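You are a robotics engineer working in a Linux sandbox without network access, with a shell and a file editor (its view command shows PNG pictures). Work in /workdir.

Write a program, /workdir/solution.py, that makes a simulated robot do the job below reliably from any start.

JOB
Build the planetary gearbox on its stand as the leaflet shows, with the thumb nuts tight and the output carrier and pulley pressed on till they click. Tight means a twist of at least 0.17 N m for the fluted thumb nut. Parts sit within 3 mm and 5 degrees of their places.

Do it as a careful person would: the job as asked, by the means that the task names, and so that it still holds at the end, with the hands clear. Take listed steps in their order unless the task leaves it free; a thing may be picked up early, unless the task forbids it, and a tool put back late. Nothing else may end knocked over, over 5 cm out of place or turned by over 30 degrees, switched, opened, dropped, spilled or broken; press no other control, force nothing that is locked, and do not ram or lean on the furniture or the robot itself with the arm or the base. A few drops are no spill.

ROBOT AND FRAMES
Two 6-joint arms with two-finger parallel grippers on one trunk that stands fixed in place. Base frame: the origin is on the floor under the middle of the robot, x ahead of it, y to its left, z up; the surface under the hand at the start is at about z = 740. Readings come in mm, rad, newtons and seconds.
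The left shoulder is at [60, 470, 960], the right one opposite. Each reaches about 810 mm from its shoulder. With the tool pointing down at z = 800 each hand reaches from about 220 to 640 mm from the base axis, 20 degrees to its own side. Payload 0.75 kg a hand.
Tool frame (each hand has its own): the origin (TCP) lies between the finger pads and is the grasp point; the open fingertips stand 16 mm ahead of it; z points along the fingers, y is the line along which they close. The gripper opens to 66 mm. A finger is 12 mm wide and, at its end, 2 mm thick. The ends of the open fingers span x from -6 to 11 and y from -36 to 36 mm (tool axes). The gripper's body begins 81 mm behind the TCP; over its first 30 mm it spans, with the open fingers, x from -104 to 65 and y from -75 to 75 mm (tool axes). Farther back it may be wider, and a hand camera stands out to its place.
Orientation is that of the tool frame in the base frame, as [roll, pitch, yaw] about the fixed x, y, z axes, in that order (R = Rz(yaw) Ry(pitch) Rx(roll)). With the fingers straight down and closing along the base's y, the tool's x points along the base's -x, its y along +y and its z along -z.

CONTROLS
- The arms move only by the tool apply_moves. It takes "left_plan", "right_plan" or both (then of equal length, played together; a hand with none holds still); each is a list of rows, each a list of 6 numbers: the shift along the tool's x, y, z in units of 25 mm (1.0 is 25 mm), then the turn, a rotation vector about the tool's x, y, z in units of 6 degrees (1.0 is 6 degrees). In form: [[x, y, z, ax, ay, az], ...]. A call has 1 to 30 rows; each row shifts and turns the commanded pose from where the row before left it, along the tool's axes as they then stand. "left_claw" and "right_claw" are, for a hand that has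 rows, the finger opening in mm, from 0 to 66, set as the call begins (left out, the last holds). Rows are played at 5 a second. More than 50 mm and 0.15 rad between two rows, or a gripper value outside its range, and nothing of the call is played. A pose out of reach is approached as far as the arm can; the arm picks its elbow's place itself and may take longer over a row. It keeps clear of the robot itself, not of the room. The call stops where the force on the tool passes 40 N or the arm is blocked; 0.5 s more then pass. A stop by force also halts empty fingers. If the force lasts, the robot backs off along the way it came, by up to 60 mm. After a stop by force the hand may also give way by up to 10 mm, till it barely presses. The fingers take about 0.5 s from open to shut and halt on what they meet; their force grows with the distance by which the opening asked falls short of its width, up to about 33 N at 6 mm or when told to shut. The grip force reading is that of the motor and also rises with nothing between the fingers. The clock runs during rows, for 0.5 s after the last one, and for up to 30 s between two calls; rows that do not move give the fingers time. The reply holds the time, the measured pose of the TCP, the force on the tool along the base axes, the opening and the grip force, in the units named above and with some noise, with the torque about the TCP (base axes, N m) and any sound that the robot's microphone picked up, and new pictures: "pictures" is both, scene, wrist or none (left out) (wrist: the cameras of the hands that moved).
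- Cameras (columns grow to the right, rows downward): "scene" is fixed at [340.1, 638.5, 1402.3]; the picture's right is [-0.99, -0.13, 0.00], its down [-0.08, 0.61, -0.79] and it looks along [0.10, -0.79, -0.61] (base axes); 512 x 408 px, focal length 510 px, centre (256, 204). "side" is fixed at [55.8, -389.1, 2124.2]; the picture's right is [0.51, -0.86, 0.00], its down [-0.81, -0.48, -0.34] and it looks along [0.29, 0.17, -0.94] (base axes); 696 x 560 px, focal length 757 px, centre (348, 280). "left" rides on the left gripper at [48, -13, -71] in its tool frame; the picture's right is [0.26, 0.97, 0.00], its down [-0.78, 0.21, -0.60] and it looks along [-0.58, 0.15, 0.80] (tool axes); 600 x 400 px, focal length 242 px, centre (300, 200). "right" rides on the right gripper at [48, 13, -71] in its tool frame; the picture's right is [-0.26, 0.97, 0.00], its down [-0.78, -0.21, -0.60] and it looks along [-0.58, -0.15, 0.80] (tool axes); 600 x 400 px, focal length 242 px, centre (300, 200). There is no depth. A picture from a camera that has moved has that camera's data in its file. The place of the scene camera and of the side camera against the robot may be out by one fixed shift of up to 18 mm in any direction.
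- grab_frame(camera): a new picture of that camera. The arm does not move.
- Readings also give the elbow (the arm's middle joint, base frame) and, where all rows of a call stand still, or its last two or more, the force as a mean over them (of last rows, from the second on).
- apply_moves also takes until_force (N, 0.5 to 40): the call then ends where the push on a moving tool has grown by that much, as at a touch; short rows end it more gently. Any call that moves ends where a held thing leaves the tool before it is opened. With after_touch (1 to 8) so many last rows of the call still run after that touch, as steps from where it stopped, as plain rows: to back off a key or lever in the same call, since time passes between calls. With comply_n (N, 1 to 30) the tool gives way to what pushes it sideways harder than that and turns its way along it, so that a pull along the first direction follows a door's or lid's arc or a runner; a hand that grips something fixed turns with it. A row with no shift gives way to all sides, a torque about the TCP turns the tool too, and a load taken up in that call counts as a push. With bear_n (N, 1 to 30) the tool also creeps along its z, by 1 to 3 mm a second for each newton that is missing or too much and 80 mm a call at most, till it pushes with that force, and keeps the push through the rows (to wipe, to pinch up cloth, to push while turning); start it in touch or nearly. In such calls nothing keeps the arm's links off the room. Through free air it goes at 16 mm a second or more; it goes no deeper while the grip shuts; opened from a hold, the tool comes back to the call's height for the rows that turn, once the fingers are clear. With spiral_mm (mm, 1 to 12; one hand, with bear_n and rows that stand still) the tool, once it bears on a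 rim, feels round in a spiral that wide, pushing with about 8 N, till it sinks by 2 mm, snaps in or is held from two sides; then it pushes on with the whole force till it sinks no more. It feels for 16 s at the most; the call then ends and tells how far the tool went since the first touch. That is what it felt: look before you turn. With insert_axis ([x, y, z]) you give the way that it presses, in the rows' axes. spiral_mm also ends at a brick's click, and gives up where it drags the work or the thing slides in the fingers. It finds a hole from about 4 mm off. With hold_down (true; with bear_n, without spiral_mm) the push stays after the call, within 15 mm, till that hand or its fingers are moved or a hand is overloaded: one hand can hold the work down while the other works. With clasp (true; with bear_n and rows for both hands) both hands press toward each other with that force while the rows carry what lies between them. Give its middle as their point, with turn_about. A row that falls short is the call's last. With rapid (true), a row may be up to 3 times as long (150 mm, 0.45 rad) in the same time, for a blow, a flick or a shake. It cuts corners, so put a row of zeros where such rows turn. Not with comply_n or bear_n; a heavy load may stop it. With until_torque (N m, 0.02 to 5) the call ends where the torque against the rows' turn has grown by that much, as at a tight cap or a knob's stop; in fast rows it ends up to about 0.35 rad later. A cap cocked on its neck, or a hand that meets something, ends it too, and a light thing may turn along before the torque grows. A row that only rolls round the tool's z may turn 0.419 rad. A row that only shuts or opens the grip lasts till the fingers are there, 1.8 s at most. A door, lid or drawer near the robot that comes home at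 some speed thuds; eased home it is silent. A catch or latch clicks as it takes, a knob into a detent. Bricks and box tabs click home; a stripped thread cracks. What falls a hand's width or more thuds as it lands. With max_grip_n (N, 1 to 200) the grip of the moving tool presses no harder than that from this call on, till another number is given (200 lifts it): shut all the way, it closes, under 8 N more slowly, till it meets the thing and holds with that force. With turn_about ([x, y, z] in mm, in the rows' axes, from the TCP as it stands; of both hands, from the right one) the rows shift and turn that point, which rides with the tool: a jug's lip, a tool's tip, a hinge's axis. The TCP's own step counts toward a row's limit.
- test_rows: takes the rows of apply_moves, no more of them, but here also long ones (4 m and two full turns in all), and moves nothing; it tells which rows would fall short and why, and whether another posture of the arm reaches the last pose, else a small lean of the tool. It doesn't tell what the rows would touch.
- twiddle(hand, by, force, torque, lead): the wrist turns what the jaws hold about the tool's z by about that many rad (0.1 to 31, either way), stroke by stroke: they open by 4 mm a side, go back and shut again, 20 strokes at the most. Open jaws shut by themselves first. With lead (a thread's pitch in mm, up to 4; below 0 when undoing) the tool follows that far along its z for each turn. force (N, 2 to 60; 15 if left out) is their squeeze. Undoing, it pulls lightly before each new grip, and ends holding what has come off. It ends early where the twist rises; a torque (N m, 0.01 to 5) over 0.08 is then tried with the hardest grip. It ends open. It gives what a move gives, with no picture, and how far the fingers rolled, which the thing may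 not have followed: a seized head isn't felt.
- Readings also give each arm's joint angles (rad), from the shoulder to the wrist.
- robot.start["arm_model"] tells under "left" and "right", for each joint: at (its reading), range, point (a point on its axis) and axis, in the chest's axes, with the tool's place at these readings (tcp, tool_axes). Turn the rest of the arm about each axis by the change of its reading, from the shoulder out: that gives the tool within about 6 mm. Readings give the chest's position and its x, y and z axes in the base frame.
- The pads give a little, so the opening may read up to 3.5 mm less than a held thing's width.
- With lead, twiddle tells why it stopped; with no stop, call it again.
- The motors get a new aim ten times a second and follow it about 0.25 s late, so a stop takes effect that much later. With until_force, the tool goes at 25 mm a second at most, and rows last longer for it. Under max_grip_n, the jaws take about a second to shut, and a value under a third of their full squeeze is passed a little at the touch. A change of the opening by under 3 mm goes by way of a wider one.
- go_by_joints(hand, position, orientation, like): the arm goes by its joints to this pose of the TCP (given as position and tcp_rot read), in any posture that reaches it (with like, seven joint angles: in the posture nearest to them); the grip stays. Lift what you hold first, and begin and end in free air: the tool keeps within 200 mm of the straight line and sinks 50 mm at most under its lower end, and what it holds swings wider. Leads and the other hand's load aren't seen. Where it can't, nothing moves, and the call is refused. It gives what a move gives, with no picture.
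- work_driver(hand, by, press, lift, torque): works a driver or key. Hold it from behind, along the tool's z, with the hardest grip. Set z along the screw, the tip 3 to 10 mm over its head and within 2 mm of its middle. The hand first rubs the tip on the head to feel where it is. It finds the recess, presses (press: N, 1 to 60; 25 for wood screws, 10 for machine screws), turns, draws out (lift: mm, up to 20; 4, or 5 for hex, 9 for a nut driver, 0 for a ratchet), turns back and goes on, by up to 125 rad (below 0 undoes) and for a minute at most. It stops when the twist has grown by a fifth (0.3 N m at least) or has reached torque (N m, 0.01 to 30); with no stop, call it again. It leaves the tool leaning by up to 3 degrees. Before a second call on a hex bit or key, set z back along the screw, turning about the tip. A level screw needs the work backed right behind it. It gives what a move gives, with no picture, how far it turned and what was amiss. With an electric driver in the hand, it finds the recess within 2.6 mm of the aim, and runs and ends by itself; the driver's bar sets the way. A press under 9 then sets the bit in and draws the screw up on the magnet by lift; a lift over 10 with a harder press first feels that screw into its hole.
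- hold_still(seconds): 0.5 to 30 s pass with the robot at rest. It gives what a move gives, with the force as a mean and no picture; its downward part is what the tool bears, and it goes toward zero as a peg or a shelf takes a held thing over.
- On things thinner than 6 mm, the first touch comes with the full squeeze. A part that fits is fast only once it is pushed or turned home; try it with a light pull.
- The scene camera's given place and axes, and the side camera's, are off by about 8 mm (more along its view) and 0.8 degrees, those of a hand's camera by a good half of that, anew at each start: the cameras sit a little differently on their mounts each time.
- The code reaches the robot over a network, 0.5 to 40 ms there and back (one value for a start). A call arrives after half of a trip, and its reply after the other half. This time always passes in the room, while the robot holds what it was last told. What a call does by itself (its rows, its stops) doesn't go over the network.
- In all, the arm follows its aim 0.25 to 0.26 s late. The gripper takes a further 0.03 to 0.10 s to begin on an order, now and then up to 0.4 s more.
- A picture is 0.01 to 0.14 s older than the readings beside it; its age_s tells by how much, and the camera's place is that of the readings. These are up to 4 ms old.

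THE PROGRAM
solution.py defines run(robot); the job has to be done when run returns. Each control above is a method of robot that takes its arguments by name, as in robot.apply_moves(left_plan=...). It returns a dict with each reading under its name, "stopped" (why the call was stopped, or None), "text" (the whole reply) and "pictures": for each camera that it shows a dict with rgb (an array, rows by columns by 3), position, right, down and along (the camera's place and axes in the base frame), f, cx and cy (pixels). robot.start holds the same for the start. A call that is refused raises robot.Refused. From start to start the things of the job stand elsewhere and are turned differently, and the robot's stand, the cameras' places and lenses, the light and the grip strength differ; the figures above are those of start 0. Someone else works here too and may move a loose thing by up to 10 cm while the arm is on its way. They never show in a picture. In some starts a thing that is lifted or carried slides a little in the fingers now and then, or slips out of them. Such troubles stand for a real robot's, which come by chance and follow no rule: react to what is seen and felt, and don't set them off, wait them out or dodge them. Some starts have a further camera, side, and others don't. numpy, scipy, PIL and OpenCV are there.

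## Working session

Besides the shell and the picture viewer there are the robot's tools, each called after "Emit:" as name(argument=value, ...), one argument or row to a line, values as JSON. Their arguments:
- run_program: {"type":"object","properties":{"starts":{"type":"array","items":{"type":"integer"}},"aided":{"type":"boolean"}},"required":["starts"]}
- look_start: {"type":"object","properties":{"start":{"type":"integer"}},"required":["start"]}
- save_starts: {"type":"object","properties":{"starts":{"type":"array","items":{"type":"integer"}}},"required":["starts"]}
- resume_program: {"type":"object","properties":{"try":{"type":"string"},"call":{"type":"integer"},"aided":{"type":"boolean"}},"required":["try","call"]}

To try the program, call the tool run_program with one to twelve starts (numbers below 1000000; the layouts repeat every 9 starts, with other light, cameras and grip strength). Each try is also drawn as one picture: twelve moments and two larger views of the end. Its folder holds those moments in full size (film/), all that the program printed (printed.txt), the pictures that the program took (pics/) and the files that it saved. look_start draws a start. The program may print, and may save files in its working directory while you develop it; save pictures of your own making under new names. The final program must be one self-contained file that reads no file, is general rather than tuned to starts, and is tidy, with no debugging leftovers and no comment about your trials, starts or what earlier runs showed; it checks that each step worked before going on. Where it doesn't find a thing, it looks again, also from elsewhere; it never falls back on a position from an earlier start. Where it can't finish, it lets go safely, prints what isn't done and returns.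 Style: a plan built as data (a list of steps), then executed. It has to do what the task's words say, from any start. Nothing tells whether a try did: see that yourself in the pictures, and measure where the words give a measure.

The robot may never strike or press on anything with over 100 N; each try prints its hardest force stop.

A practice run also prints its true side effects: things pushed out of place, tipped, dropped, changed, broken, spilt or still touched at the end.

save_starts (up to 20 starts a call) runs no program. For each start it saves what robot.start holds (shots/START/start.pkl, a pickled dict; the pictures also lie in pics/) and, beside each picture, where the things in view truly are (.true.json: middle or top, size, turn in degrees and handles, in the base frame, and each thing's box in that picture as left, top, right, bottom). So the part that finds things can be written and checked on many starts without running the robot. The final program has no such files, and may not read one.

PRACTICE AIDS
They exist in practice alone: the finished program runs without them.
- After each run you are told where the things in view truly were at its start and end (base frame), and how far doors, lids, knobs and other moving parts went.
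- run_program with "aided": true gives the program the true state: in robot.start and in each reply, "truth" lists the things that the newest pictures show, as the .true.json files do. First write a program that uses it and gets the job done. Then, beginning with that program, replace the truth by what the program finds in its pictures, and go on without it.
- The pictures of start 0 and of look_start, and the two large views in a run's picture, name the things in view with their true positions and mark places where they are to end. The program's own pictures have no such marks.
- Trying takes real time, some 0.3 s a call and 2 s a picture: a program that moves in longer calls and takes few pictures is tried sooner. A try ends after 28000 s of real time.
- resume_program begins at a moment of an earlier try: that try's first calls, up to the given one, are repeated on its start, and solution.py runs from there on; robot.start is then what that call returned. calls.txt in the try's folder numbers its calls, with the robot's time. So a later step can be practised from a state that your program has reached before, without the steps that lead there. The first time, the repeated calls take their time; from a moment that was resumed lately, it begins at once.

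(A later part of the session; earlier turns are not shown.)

```bash
cd /workdir && ls -la && wc -l src/* *.py
```

```text
total 100
drwxr-xr-x  8 agent agent  4096 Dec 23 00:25 .
drwxr-xr-x 22 root  root   4096 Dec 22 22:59 ..
-rw-r--r--  1 agent agent  1040 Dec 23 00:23 bprior.pkl
-rw-r--r--  1 agent agent 11978 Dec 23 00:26 bstate.pkl
-rw-r--r--  1 agent agent  8820 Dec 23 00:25 bundle.py
-rw-r--r--  1 agent agent   798 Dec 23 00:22 dev.py
-rw-r--r--  1 agent agent  2726 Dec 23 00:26 dims.pkl
-rw-r--r--  1 agent agent  1554 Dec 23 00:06 kin0.py
-rw-r--r--  1 agent agent  3555 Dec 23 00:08 lib0.py
-rw-r--r--  1 agent agent   837 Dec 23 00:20 mont.py
drwxr-xr-x  2 agent agent  4096 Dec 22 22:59 pics
-rw-r--r--  1 agent agent   926 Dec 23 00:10 plot.py
drwxr-xr-x 10 agent agent  4096 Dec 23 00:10 runs
drwxr-xr-x 20 agent agent  4096 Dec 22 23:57 shots
-rw-r--r--  1 agent agent  5118 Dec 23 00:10 solution.py
drwxr-xr-x  2 agent agent  4096 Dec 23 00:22 src
drwxr-xr-x  3 agent agent  4096 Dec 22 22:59 start0
-rw-r--r--  1 agent agent   741 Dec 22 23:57 truth.py
drwxr-xr-x  2 agent agent  4096 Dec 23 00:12 v
   74 src/10_geometry.py
  131 src/20_shapes.py
   39 src/25_parts.py
  145 src/30_vision.py
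  117 bundle.py
   13 dev.py
   28 kin0.py
   65 lib0.py
   13 mont.py
   15 plot.py
   98 solution.py
   14 truth.py
  752 total
```

```bash
cd /workdir && cat src/10_geometry.py src/20_shapes.py src/25_parts.py src/30_vision.py
```

```text
import cv2
import numpy as np
from scipy.spatial.transform import Rotation

UP = np.array([0.0, 0.0, 1.0])


# ---------------------------------------------------------------- frames

def rot_y(a):
    c, s = np.cos(a), np.sin(a)
    return np.array([[c, 0, s], [0, 1, 0], [-s, 0, c]])


def rot_z(a):
    c, s = np.cos(a), np.sin(a)
    return np.array([[c, -s, 0], [s, c, 0], [0, 0, 1]])


def frame(place=(0, 0, 0), axes=None):
    """A rigid pose as a 4 x 4 matrix."""
    T = np.eye(4)
    T[:3, 3] = place
    if axes is not None:
        T[:3, :3] = axes
    return T


def upright(x, y, z, yaw=0.0):
    return frame((x, y, z), rot_z(yaw))


def inv(T):
    return frame(-T[:3, :3].T @ T[:3, 3], T[:3, :3].T)


def carry(T, points):
    return np.asarray(points, float) @ T[:3, :3].T + T[:3, 3]


def from_twist(v):
    """The pose of a shift (mm) and a rotation vector (rad)."""
    return frame(v[:3], cv2.Rodrigues(np.array(v[3:], float))[0])


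def to_twist(T):
    return np.r_[T[:3, 3], Rotation.from_matrix(T[:3, :3]).as_rotvec()]


def shifted(T, by):
    return frame(T[:3, 3] + by, T[:3, :3])


def yaw_of(T):
    return np.arctan2(T[1, 0] - T[0, 1], T[0, 0] + T[1, 1])


def tilt_of(T):
    return np.arccos(np.clip(T[2, 2], -1, 1))


def levelled(T):
    return upright(*T[:3, 3], yaw_of(T))


def wrap(angle, period=2 * np.pi):
    return (angle + period / 2) % period - period / 2


def norm(v):
    return np.linalg.norm(v, axis=-1)


rad, deg = np.radians, np.degrees


# ---------------------------------------------------------------- shapes
# An outline is a function of x, y that is negative inside; a part is a stack of extruded outlines.

def disc(r, x0=0.0, y0=0.0):
    return lambda x, y: np.hypot(x - x0, y - y0) - r


def plate(half_x, half_y, corner=0.0, x0=0.0):
    def outline(x, y):
        a, b = abs(x - x0) - half_x + corner, abs(y) - half_y + corner
        return np.hypot(np.maximum(a, 0), np.maximum(b, 0)) + np.minimum(np.maximum(a, b), 0) - corner
    return outline


def turned(outline, angle):
    c, s = np.cos(angle), np.sin(angle)
    return lambda x, y: outline(c * x + s * y, c * y - s * x)


def join(*outlines):
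    return lambda x, y: np.min([o(x, y) for o in outlines], 0)


def both(*outlines):
    return lambda x, y: np.max([o(x, y) for o in outlines], 0)


def cut(outline, *holes):
    return lambda x, y: np.maximum(outline(x, y), -join(*holes)(x, y))


def around(count, outline):
    """So many copies of an outline that lies about the x axis."""
    def copies(x, y):
        a, r = wrap(np.arctan2(y, x), 2 * np.pi / count), np.hypot(x, y)
        return outline(r * np.cos(a), r * np.sin(a))
    return copies


def toothed(count, radii, half_widths):
    """A gear with a tooth on the x axis, from the tooth's half width at some radii."""
    def tooth(x, y):
        return np.maximum(abs(y) - np.interp(x, radii, half_widths), x - radii[-1])
    return join(disc(radii[0]), around(count, tooth))


class Shape:
    """A solid with the edges that a camera can see on it."""
    CELL = 0.2

    def __init__(self, layers, marks=(), size=30.0, turns=0, spacing=1.0):
        self.layers, self.turns, self.spacing, self.size = layers, turns, spacing, size
        self.period = 2 * np.pi / turns if turns else 0.0
        self.top = max(z1 for _, z1, _ in layers)
        axis = np.arange(-size, size + self.CELL, self.CELL)
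        x, y = np.meshgrid(axis, axis, indexing="ij")
        heights = np.arange(-1, self.top + 1, self.CELL / 2) + self.CELL / 4
        self.plan, self.storeys = np.zeros(x.shape, np.uint16), np.zeros(len(heights), np.uint16)
        self.walls, rims = [], []
        for k, (z0, z1, outline) in enumerate(layers):
            inside = outline(x, y) < 0
            self.plan[inside] |= 1 << k
            self.storeys[(heights > z0) & (heights < z1)] |= 1 << k
            for points, normals in self.loops(outline, inside):
                self.walls.append((z0, z1, points, normals))
                rims += [self.rim(points, normals, z, True) for z in (z0, z1)]
        for z, outline in marks:
            rims += [self.rim(p, n, z, False) for p, n in self.loops(outline, outline(x, y) < 0)]
        self.rims = np.vstack(rims)
        self.radius = max(norm(points).max() for _, _, points, _ in self.walls)

    def loops(self, outline, inside):
        """The outline's closed curves as points with outward normals."""
        for contour in cv2.findContours(inside.astype(np.uint8), cv2.RETR_LIST, cv2.CHAIN_APPROX_NONE)[0]:
            step = max(1, min(int(self.spacing / self.CELL), len(contour) // 20))
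            p = contour[::step, 0, ::-1] * self.CELL - self.size
            for _ in range(3):
                g = np.stack([outline(*(p + d).T) - outline(*(p - d).T) for d in 0.02 * np.eye(2)], 1) / 0.04
                p = p - g * (outline(*p.T) / np.maximum(norm(g) ** 2, 0.3))[:, None]
            yield p, g / np.maximum(norm(g), 1e-6)[:, None]

    def rim(self, points, normals, z, creases_only):
        """Rows of point, tangent and the direction into free air, along a level edge."""
        P, N = np.c_[points, np.full(len(points), z)], np.c_[normals, np.zeros(len(points))]
        sides = np.stack([a * N + b * UP for a in (-1, 1) for b in (-1, 1)])
        free = ~self.solid(P + 0.3 * sides)
        out = (sides * free[..., None]).sum(0)
        keep = (free.sum(0) % 2 == 1) if creases_only else norm(out) > 0
        return np.c_[P, np.cross(UP, N), out / np.maximum(norm(out), 1e-6)[:, None]][keep]

    def solid(self, p):
        i = np.clip(((p[..., :2] + self.size) / self.CELL + 0.5).astype(np.int32), 0, len(self.plan) - 1)
        k = np.clip(((p[..., 2] + 1) * (2 / self.CELL)).astype(np.int32), 0, len(self.storeys) - 1)
        return (self.plan[i[..., 0], i[..., 1]] & self.storeys[k]) > 0

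    def edges(self, eye):
        """The level edges, and the upright ones that bound the walls as seen from the eye."""
        rows = [self.rims]
        for z0, z1, p, n in self.walls:
            facing = ((eye[:2] - p) * n).sum(1)
            heights = np.arange(z0 + 0.6, z1 - 0.3, self.spacing)
            for i in np.flatnonzero(facing * np.roll(facing, 1) < 0):
                j = i - 1
                w = facing[j] / (facing[j] - facing[i])
                at, out = p[j] + w * (p[i] - p[j]), n[j] + w * (n[i] - n[j])
                if n[i] @ n[j] < 0.85:
                    ends = np.array([n[i], n[j]])
                    if abs(np.linalg.det(ends)) > 0.3:
                        at = np.linalg.solve(ends, [n[i] @ p[i], n[j] @ p[j]])
                edge = np.tile(np.r_[at, 0, UP, out / max(norm(out), 1e-6), 0], (len(heights), 1))
                edge[:, 2] = heights
                rows.append(edge)
        return np.vstack(rows)

    def hides(self, points, eye):
        """Which of the points (in this shape's frame) the solid hides from the eye."""
        ray = eye - points
        length = norm(ray)
        ray = ray / length[:, None] + 1e-9
        r = self.radius + 0.5
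        a, b = (np.array([-r, -r, 0]) - points) / ray, (np.array([r, r, self.top]) - points) / ray
        enter, leave = np.maximum(np.minimum(a, b).max(1), 0), np.minimum(np.maximum(a, b).min(1), length)
        hidden, near = np.zeros(len(points), bool), np.flatnonzero(leave > enter)
        if len(near):
            steps = np.linspace(0, 1, int(min((leave - enter)[near].max() / 0.8, 90)) + 3, dtype=np.float32) ** 1.3
            t = (enter[near, None] + (leave - enter)[near, None] * steps).astype(np.float32)
            along = points[near, None].astype(np.float32) + ray[near, None].astype(np.float32) * t[..., None]
            hidden[near] = self.solid(along).any(1)
        return hidden


STUD_CIRCLE, PIN_CIRCLE = 51.0, 24.0


def make_shapes():
    lugs = lambda r: around(3, disc(r, STUD_CIRCLE))
    arms = lambda r: around(3, plate((STUD_CIRCLE + r) / 2, r, r - 0.01, (STUD_CIRCLE + r) / 2))
    pins = lambda r: around(4, disc(r, PIN_CIRCLE))
    square = turned(plate(24.4, 24.4, 7.4), np.pi / 4)
    chamfered = lambda half, across: both(plate(half, half), turned(plate(across, across), np.pi / 4))
    teeth = toothed(12, (9.3, 11.3, 12.0, 13.0, 13.6), (1.35, 1.45, 1.3, 0.85, 0.5))
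    inner_teeth = toothed(36, (34.4, 36.0, 38.5), (2.3, 1.75, 0.8))
    flutes = lambda x, y: np.hypot(x, y) - 10.9 - 1.1 * (1 - 2 * abs(np.sin(4 * np.arctan2(y, x))) ** 1.3)
    corners = lambda r: lambda x, y: np.hypot(abs(x) - 57, abs(y) - 53) - r
    gear = lambda bore: Shape([(0, 10, cut(teeth, disc(bore))), (10, 19, cut(disc(7.3), disc(bore)))],
                              size=15, turns=12, spacing=0.6)
    return {
        "stand": Shape([(0, 4, plate(66, 62, 9)), (4, 12, cut(plate(25, 25), plate(21.6, 21.6))),
                        (4, 42, lugs(6.5)), (42, 108, lugs(3.0)), (4, 5.5, corners(3))], size=70, turns=1, spacing=1.6),
        "motor": Shape([(0, 8, chamfered(21.15, 27)), (8, 30, chamfered(20.8, 25)),
                        (30, 38, cut(chamfered(21.15, 27), turned(around(4, disc(1.5, 21.92)), np.pi / 4))),
                        (38, 40, disc(11)), (40, 62, disc(2.5))], size=24, turns=4),
        "ring": Shape([(0, 3, cut(join(disc(44), arms(7)), disc(11.5), lugs(3.3))),
                       (3, 21, cut(join(disc(44), arms(7)), inner_teeth, lugs(3.3)))], size=60, turns=3, spacing=1.2),
        "carrier": Shape([(0, 5, cut(square, disc(2.8))), (5, 31, pins(3))], size=33, turns=4),
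        "sun": gear(2.7),
        "planet": gear(3.3),
        "output": Shape([(0, 6, cut(square, pins(3.3))), (6, 50.5, disc(5))], size=33, turns=4),
        "bridge": Shape([(0, 22, cut(lugs(7), lugs(3.3))), (22, 28, cut(join(arms(7), disc(16.5)), lugs(3.3), disc(6))),
                         (28, 31, cut(disc(16.5), disc(6))), (31, 36, cut(disc(16.5), disc(13.3)))],
                        size=60, turns=3, spacing=1.2),
        "nut": Shape([(0, 3, cut(disc(7), disc(3))), (3, 15, cut(flutes, disc(3)))], [(15, disc(4.5))],
                     size=14, turns=8, spacing=0.6),
        "bearing": Shape([(0, 8, cut(disc(13), disc(5.2)))], [(8, disc(11.3)), (8, disc(7.3))], size=14, spacing=0.7),
        "collar": Shape([(0, 8, cut(disc(8.5), disc(5.3)))], size=10, spacing=0.6),
        "pulley": Shape([(0, 4, cut(disc(9), disc(5.1))), (4, 5, cut(disc(14), disc(5.1))),
                         (5, 15, cut(disc(11.5), disc(5.1))), (15, 16, cut(disc(14), disc(5.1)))], size=15, spacing=0.7),
    }


# ---------------------------------------------------------------- fitting shapes to pictures

class View:
    """One picture. Its pose (camera to world) is our best belief and may be replaced."""

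    def __init__(self, picture, pose=None):
        self.rgb, self.f = picture["rgb"], picture["f"]
        self.centre = np.array([picture["cx"], picture["cy"]]) - 0.5
        axes = np.array([picture["right"], picture["down"], picture["along"]], float).T
        self.given = frame(picture["position"], Rotation.from_matrix(axes).as_matrix())
        self.pose = self.given if pose is None else pose
        level = np.median(self.rgb[::4, ::4].max(2)[self.rgb[::4, ::4].max(2) > 50]) if self.rgb.max() > 90 else 60
        self.tone = cv2.GaussianBlur(np.sqrt((self.rgb.astype(np.float32) + 6) / np.float32(level)), (0, 0), 0.6)
        self.blind = None
        self._strength = None

    def pixels(self, in_camera):
        return self.f * in_camera[..., :2] / np.maximum(in_camera[..., 2:], 1.0) + self.centre

    def project(self, points):
        return self.pixels(carry(inv(self.pose), points))

    def on_level(self, uv, z):
        """Where the rays through these pixels meet the height z."""
        uv = np.asarray(uv, float)
        ray = np.concatenate([(uv - self.centre) / self.f, np.ones(uv.shape[:-1] + (1,))], -1) @ self.pose[:3, :3].T
        return self.pose[:3, 3] + ray * ((z - self.pose[2, 3]) / np.minimum(ray[..., 2:], -1e-3))

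    def inside(self, uv, margin=3):
        return ((uv > margin) & (uv < np.array(self.rgb.shape[1::-1]) - 1 - margin)).all(-1)

    def sample(self, image, uv):
        return cv2.remap(image, uv.astype(np.float32), None, cv2.INTER_LINEAR, borderMode=cv2.BORDER_REPLICATE)

    def strength(self):
        """How much of an edge there is at each pixel, for each of eight directions of its normal."""
        if self._strength is None:
            gx, gy = (cv2.Sobel(self.tone, cv2.CV_32F, *d) / 8 for d in ((1, 0), (0, 1)))
            xx, yy, xy = (gx * gx).sum(2), (gy * gy).sum(2), (gx * gy).sum(2)
            size, angle = np.sqrt(xx + yy), np.arctan2(2 * xy, xx - yy) / 2
            size = size * size / (size * size + 0.03 ** 2)
            maps = [size * np.cos(angle - np.float32(k * np.pi / 8)) ** 8 for k in range(8)]
            self._strength = np.stack([cv2.GaussianBlur(m, (0, 0), 1.2) - cv2.blur(m, (15, 15)) for m in maps])
        return self._strength


def visible_edges(view, things, others=(), limit=900):
    """Points and tangents (world) of the edges in sight on things, a list of (shape, pose)."""
    eye = view.pose[:3, 3]
    rows = []
    for shape, T in things:
        e = shape.edges(carry(inv(T), eye))
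        rows.append(np.c_[carry(T, e[:, :3]), e[:, 3:6] @ T[:3, :3].T, e[:, 6:] @ T[:3, :3].T])
    rows = np.vstack(rows)
    rows = rows[::int(len(rows) / (2.5 * limit)) + 1]
    local = carry(inv(view.pose), rows[:, :3])
    uv = view.pixels(local)
    keep = view.inside(uv) & (local[:, 2] > 15)
    if view.blind is not None:
        u, v = np.round(uv[keep]).astype(int).T
        keep[keep] = local[keep, 2] < view.blind[v, u]
    rows = rows[keep]
    for shape, T in list(things) + list(others):
        back = inv(T)
        rows = rows[~shape.hides(carry(back, rows[:, :3] + 0.4 * rows[:, 6:]), carry(back, eye))]
    return rows[:, :3], rows[:, 3:6]


def image_normals(view, local, tangents):
    along = tangents[:, :2] - local[:, :2] * tangents[:, 2:] / local[:, 2:]
    length = norm(along)
    return np.c_[-along[:, 1], along[:, 0]] / np.maximum(length, 1e-6)[:, None], length


def best_shift(view, points, tangents, reach):
    """The shift in pixels that lays these edges best onto the picture's, and how well."""
    if len(points) < 12:
        return np.zeros(2), -1.0
    step = len(points) // 260 + 1
    back = inv(view.pose)
    local = carry(back, points[::step])
    normals, _ = image_normals(view, local, tangents[::step] @ back[:3, :3].T)
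    kind = np.round(np.arctan2(normals[:, 1], normals[:, 0]) / (np.pi / 8)).astype(int) % 8
    maps = view.strength()
    total = np.zeros((2 * reach + 1, 2 * reach + 1), np.float32)
    height, width = maps.shape[1:]
    for k, (u, v) in zip(kind, np.round(view.pixels(local)).astype(int)):
        u0, u1, v0, v1 = max(u - reach, 0), min(u + reach + 1, width), max(v - reach, 0), min(v + reach + 1, height)
        if u1 > u0 and v1 > v0:
            total[v0 - v + reach:v1 - v + reach, u0 - u + reach:u1 - u + reach] += maps[k, v0:v1, u0:u1]
    v, u = np.unravel_index(total.argmax(), total.shape)
    return np.array([u - reach, v - reach], float), float(total.max() / len(kind))


class EdgeSearch:
    """The picture's edges that lie across model edges, within some pixels of them."""

    def __init__(self, view, local, tangents, reach):
        self.view, self.origin = view, view.pixels(local)
        self.normals, length = image_normals(view, local, tangents)
        self.weight = np.minimum(length, 1.0)
        offsets = np.arange(-reach - 1, reach + 1.01, 0.5)
        line = self.origin[:, None] + self.normals[:, None] * offsets[:, None]
        side = self.normals[:, None, ::-1] * [1, -1]
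        profile = sum(view.sample(view.tone, line + s * side) for s in (-1, 0, 1)) / 3
        slope = norm(profile[:, 2:] - profile[:, :-2])
        before, here, after = slope[:, :-2], slope[:, 1:-1], slope[:, 2:]
        self.offsets = offsets[2:-2] + 0.25 * np.clip((before - after) / np.minimum(before - 2 * here + after, -1e-6), -1, 1)
        self.strength = ((here > before) & (here >= after)) * here ** 2 / (here ** 2 + 0.035 ** 2)

    def pull(self, local, blur):
        """For each point: the pixels to its edge, the trust in it, and pixels per mm of its motion."""
        now = ((self.view.pixels(local) - self.origin) * self.normals).sum(1)
        gap = self.offsets - now[:, None]
        w = self.strength * np.exp(-0.5 * (gap / blur) ** 2)
        total = w.sum(1)
        slope = np.c_[self.normals, -(self.normals * local[:, :2]).sum(1) / local[:, 2]] * self.view.f / local[:, 2:]
        return (w * gap).sum(1) / (total + 1e-9), self.weight * total / (total + 0.25), slope


def fit_edges(view, points, tangents, pivot, slack, start=np.eye(4), blurs=(3.0, 2.0, 1.3, 0.9, 0.7)):
    """The rigid motion (world) that lays edges onto the picture's, the share of them that found one,
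    and the motion's information matrix. slack: the prior spread of its six numbers, in the pivot's frame."""
    if len(points) < 12:
        return np.eye(4), 0.0, np.zeros((6, 6))
    back = inv(pivot)
    points, tangents = carry(back, points), tangents @ back[:3, :3].T
    motion, to_camera = back @ start @ pivot, inv(view.pose) @ pivot
    prior = np.diag(1 / np.maximum(np.asarray(slack, float), 1e-5) ** 2) if np.ndim(slack) == 1 else slack
    for round_, blur in enumerate(blurs):
        if round_ % 2 == 0:
            T = to_camera @ motion
            search = EdgeSearch(view, carry(T, points), tangents @ T[:3, :3].T, int(2.5 * blur + 1.5))
        for _ in range(3):
            moved = carry(motion, points)
            gap, trust, slope = search.pull(carry(to_camera, moved), blur)
            slope = slope @ to_camera[:3, :3]
            J = np.c_[slope, np.cross(moved - motion[:3, 3], slope)]
            w = trust * 0.5 / blur ** 2
            information = J.T @ (J * w[:, None])
            step = np.linalg.solve(information + prior, J.T @ (w * gap) - prior @ to_twist(motion))
            motion = frame(motion[:3, 3] + step[:3], from_twist(step)[:3, :3] @ motion[:3, :3])
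    return pivot @ motion @ back, float((trust * (abs(gap) < 0.8)).sum() / search.weight.sum()), information
```

```bash
cd /workdir && cat kin0.py lib0.py dev.py mont.py truth.py
```

```text
import numpy as np
from scipy.spatial.transform import Rotation as Rot
def Rz(a): c,s=np.cos(a),np.sin(a); return np.array([[c,-s,0],[s,c,0],[0,0,1.]])
def Ry(a): c,s=np.cos(a),np.sin(a); return np.array([[c,0,s],[0,1.,0],[-s,0,c]])
def Rx(a): c,s=np.cos(a),np.sin(a); return np.array([[1.,0,0],[0,c,-s],[0,s,c]])
SH={'left':np.array([60,470,960.]),'right':np.array([60,-470,960.])}
L1,L2,L3,OFF=np.hypot(300,60),300.,199.7,np.arctan2(60,300)
def fk(h,q):
    A=Rz(q[0]);B=A@Ry(q[1]+q[2]);R=B@Rz(q[3])@Ry(q[4])@Rz(q[5])
    return SH[h]+L1*(A@Ry(q[1]+OFF))[:,2]+L2*B[:,2]+L3*R[:,2],R
def ik(h,p,R,near):
    w=p-L3*R[:,2]-SH[h];d=np.linalg.norm(w)
    q0=np.arctan2(w[1],w[0]);e=np.pi-np.arccos(np.clip((L1*L1+L2*L2-d*d)/(2*L1*L2),-1,1))
    q1=np.arccos(w[2]/d)-np.arctan2(L2*np.sin(e),L1+L2*np.cos(e))-OFF;q2=e+OFF
    M=(Rz(q0)@Ry(q1+q2)).T@R
    a=np.array([np.arctan2(M[1,2],M[0,2]),np.arccos(np.clip(M[2,2],-1,1)),np.arctan2(M[2,1],-M[2,0])])
    c=[a,np.array([a[0]+np.pi,-a[1],a[2]+np.pi])]
    c=[near[3:]+(x-near[3:]+np.pi)%(2*np.pi)-np.pi for x in c]
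    return np.r_[q0,q1,q2,min(c,key=lambda x:np.abs(x-near[3:]).sum())]
def qread(r,h):
    q=np.array(r[h+'_joint angles'])[[0,1,3,4,5,6]]
    return q*([-1,1,1,-1,1,-1] if h=='left' else 1)
def pose(r,h): return np.array(r[h+'_position']),Rot.from_euler('xyz',r[h+'_tcp_rot']).as_matrix()
def jac(h,q):
    p,R=fk(h,q);J=np.zeros((6,6))
    for i in range(6):
        d=np.zeros(6);d[i]=1e-6;p2,R2=fk(h,q+d);J[:3,i]=(p2-p)/1e-6;J[3:,i]=Rot.from_matrix(R2@R.T).as_rotvec()/1e-6
    return J
import numpy as np
from scipy.spatial.transform import Rotation as Rot
def Rz(a): c,s=np.cos(a),np.sin(a); return np.array([[c,-s,0],[s,c,0],[0,0,1.]])
def Ry(a): c,s=np.cos(a),np.sin(a); return np.array([[c,0,s],[0,1.,0],[-s,0,c]])
def Rx(a): c,s=np.cos(a),np.sin(a); return np.array([[1.,0,0],[0,c,-s],[0,s,c]])
SH={'left':np.array([60,470,960.]),'right':np.array([60,-470,960.])}
L1,L2,L3,OFF=np.hypot(300,60),300.,199.7,np.arctan2(60,300)
def fk(h,q):
    A=Rz(q[0]);B=A@Ry(q[1]+q[2]);R=B@Rz(q[3])@Ry(q[4])@Rz(q[5])
    return SH[h]+L1*(A@Ry(q[1]+OFF))[:,2]+L2*B[:,2]+L3*R[:,2],R
def ik(h,p,R,near):
    w=p-L3*R[:,2]-SH[h];d=np.linalg.norm(w)
    q0=np.arctan2(w[1],w[0]);e=np.pi-np.arccos(np.clip((L1*L1+L2*L2-d*d)/(2*L1*L2),-1,1))
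    q1=np.arccos(w[2]/d)-np.arctan2(L2*np.sin(e),L1+L2*np.cos(e))-OFF;q2=e+OFF
    M=(Rz(q0)@Ry(q1+q2)).T@R
    a=np.array([np.arctan2(M[1,2],M[0,2]),np.arccos(np.clip(M[2,2],-1,1)),np.arctan2(M[2,1],-M[2,0])])
    c=[a,np.array([a[0]+np.pi,-a[1],a[2]+np.pi])]
    c=[near[3:]+(x-near[3:]+np.pi)%(2*np.pi)-np.pi for x in c]
    return np.r_[q0,q1,q2,min(c,key=lambda x:np.abs(x-near[3:]).sum())]
def qread(r,h):
    q=np.array(r[h+'_joint angles'])[[0,1,3,4,5,6]]
    return q*([-1,1,1,-1,1,-1] if h=='left' else 1)
def pose(r,h): return np.array(r[h+'_position']),Rot.from_euler('xyz',r[h+'_tcp_rot']).as_matrix()
def jac(h,q):
    p,R=fk(h,q);J=np.zeros((6,6))
    for i in range(6):
        d=np.zeros(6);d[i]=1e-6;p2,R2=fk(h,q+d);J[:3,i]=(p2-p)/1e-6;J[3:,i]=Rot.from_matrix(R2@R.T).as_rotvec()/1e-6
    return J
import pickle
np.set_printoptions(suppress=True,linewidth=200,precision=2)
DOWN=np.diag([-1.,1,-1])
def lean(yaw,tilt,flip=False): return Rz(np.radians(yaw))@Ry(-np.radians(tilt))@DOWN@Rz(np.pi*flip)
def reach(h,p,R): return np.linalg.norm(np.array(p)-199.7*R[:,2]-SH[h])
def row(a,b): return list(a[1].T@(b[0]-a[0])/25)+list(np.degrees(Rot.from_matrix(a[1].T@b[1]).as_rotvec())/6)
def qfine(r,h):
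    q=qread(r,h);p,R=pose(r,h);p2,R2=fk(h,q);J=jac(h,q)
    A=np.vstack([J[:3]/.07,J[3:]/.0005,np.eye(6)/.0005]);b=np.r_[(p-p2)/.07,Rot.from_matrix(R@R2.T).as_rotvec()/.0005,np.zeros(6)]
    return q+np.linalg.lstsq(A,b,rcond=None)[0]
LOG=[]
class Arm:
    def __init__(s,robot,h):
        s.robot,s.h,s.r=robot,h,robot.start
        s.qc=qread(s.r,h)
    def log(s,r,tag):
        s.r=r;s.q=qfine(r,s.h);LOG.append(dict(r,tag=tag,hand=s.h,qc=s.qc.copy(),q=s.q))
        if r['stopped'] or 'short' in r['text']: print(len(LOG),tag,r['stopped'],[x for x in r['text'].split('\n') if 'short' in x])
    def jump(s,p,R,tag='',q7=0):
        p=np.array(p,float);q=ik(s.h,p,R,np.array([0,0,0,0,1,q7]))
        like=q*([-1,1,1,-1,1,-1] if s.h=='left' else 1)
        r=s.robot.go_by_joints(hand=s.h,position=list(p),orientation=list(Rot.from_matrix(R).as_euler('xyz')),like=[like[0],like[1],0.,*like[2:]])
        s.qc=q;s.log(r,tag)
    def qs(s,qs,tag='',**k):
        rows=[];a=fk(s.h,s.qc)
        qa=s.qc
        for q in qs:
            w=row(a,fk(s.h,q));n=int(max(np.linalg.norm(w[:3])/1.7,np.linalg.norm(w[3:])/1.25))+1
            for i in range(n): b=fk(s.h,qa+(q-qa)*(i+1)/n);rows.append(row(a,b));a=b
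            qa=q
        r=s.robot.apply_moves(**{s.h+'_plan':rows},**k);s.qc=np.array(qs[-1]);s.log(r,tag)
    def pic(s,tag,cam=None):
        r=s.robot.grab_frame(camera=cam or s.h);LOG.append(dict(s.r,pictures=r['pictures'],truth=r.get('truth'),tag=tag,hand=s.h,qc=s.qc.copy(),q=s.q))
def save(): pickle.dump(LOG,open('log.pkl','wb'))
def run(robot):
    try: main(robot)
    finally: save()
import glob,pickle,os,sys
_src=''.join(open(f).read() for f in sorted(glob.glob('/workdir/src/*.py')))
exec(compile(_src,'all','exec'))
np.set_printoptions(suppress=True,linewidth=200,precision=2)
from mont import mont,gam
def overlay(view,P,sc=3,box=None,col=(255,0,255),flip=True,pad=12,g=.7):
    uv=view.project(P)
    if box is None: box=np.r_[np.maximum(uv.min(0)-pad,0),uv.max(0)+pad].astype(int)
    im=cv2.resize(gam(view.rgb[box[1]:box[3],box[0]:box[2]],g),None,fx=sc,fy=sc,interpolation=2)
    for u,v in ((uv-box[:2]+.5)*sc-.5): cv2.circle(im,(int(round(u)),int(round(v))),0 if sc<4 else 1,col,-1)
    return np.ascontiguousarray(im[::-1,::-1]) if flip else im
def fitsize(im,s):
    k=s/max(im.shape[:2]);return cv2.resize(im,None,fx=k,fy=k,interpolation=cv2.INTER_AREA if k<1 else 2)
import sys,cv2,numpy as np
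def mont(ims,cols,out,scale=1):
    ims=[cv2.resize(i,None,fx=scale,fy=scale,interpolation=cv2.INTER_CUBIC if scale>1 else cv2.INTER_AREA) for i in ims]
    H=max(i.shape[0] for i in ims);W=max(i.shape[1] for i in ims)
    ims=[np.pad(i,((0,H-i.shape[0]),(0,W-i.shape[1]),(0,0))) for i in ims]
    while len(ims)%cols: ims.append(ims[0]*0)
    cv2.imwrite(out,np.vstack([np.hstack(ims[i:i+cols]) for i in range(0,len(ims),cols)])[...,::-1])
def proj(p,X):
    P=np.asarray(X,float)-p['position'];z=P@p['along'];return np.stack([P@p['right']/z*p['f']+p['cx']-.5,P@p['down']/z*p['f']+p['cy']-.5],-1)
def crop(im,uv,r):
    im=np.pad(im,((r+200,)*2,(r+200,)*2,(0,0)));u,v=np.clip(np.round(uv).astype(int),-190,[790,590])+r+200
    return im[v-r:v+r,u-r:u+r]
def gam(i,g=.75): return (255*(i/255)**g).astype('u1')
import json,glob,pickle
def truth(s):
    out={}
    for f in glob.glob(f'shots/{s}/pics/*.true.json'):
        d=json.load(open(f))
        for t in d['things']:
            out[(t['name'],tuple(t['centre']))]=t
    return list(out.values())
if __name__=='__main__':
  for s in range(18):
    st=pickle.load(open(f'shots/{s}/start.pkl','rb'))
    print('---',s,list(st['pictures']),st['left_position'],st['right_position'],st['chest position'], [ (p['rgb'].shape,p['f']) for p in st['pictures'].values()])
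    if s<10:
      for t in sorted(truth(s),key=lambda t:t['name']): print('   ',t['name'],t['centre'],t['size'],t['yaw'],t['foot_top_z'],{k:v for k,v in t.items() if k not in('name','centre','size','yaw','foot_top_z','box','tilt')})
```

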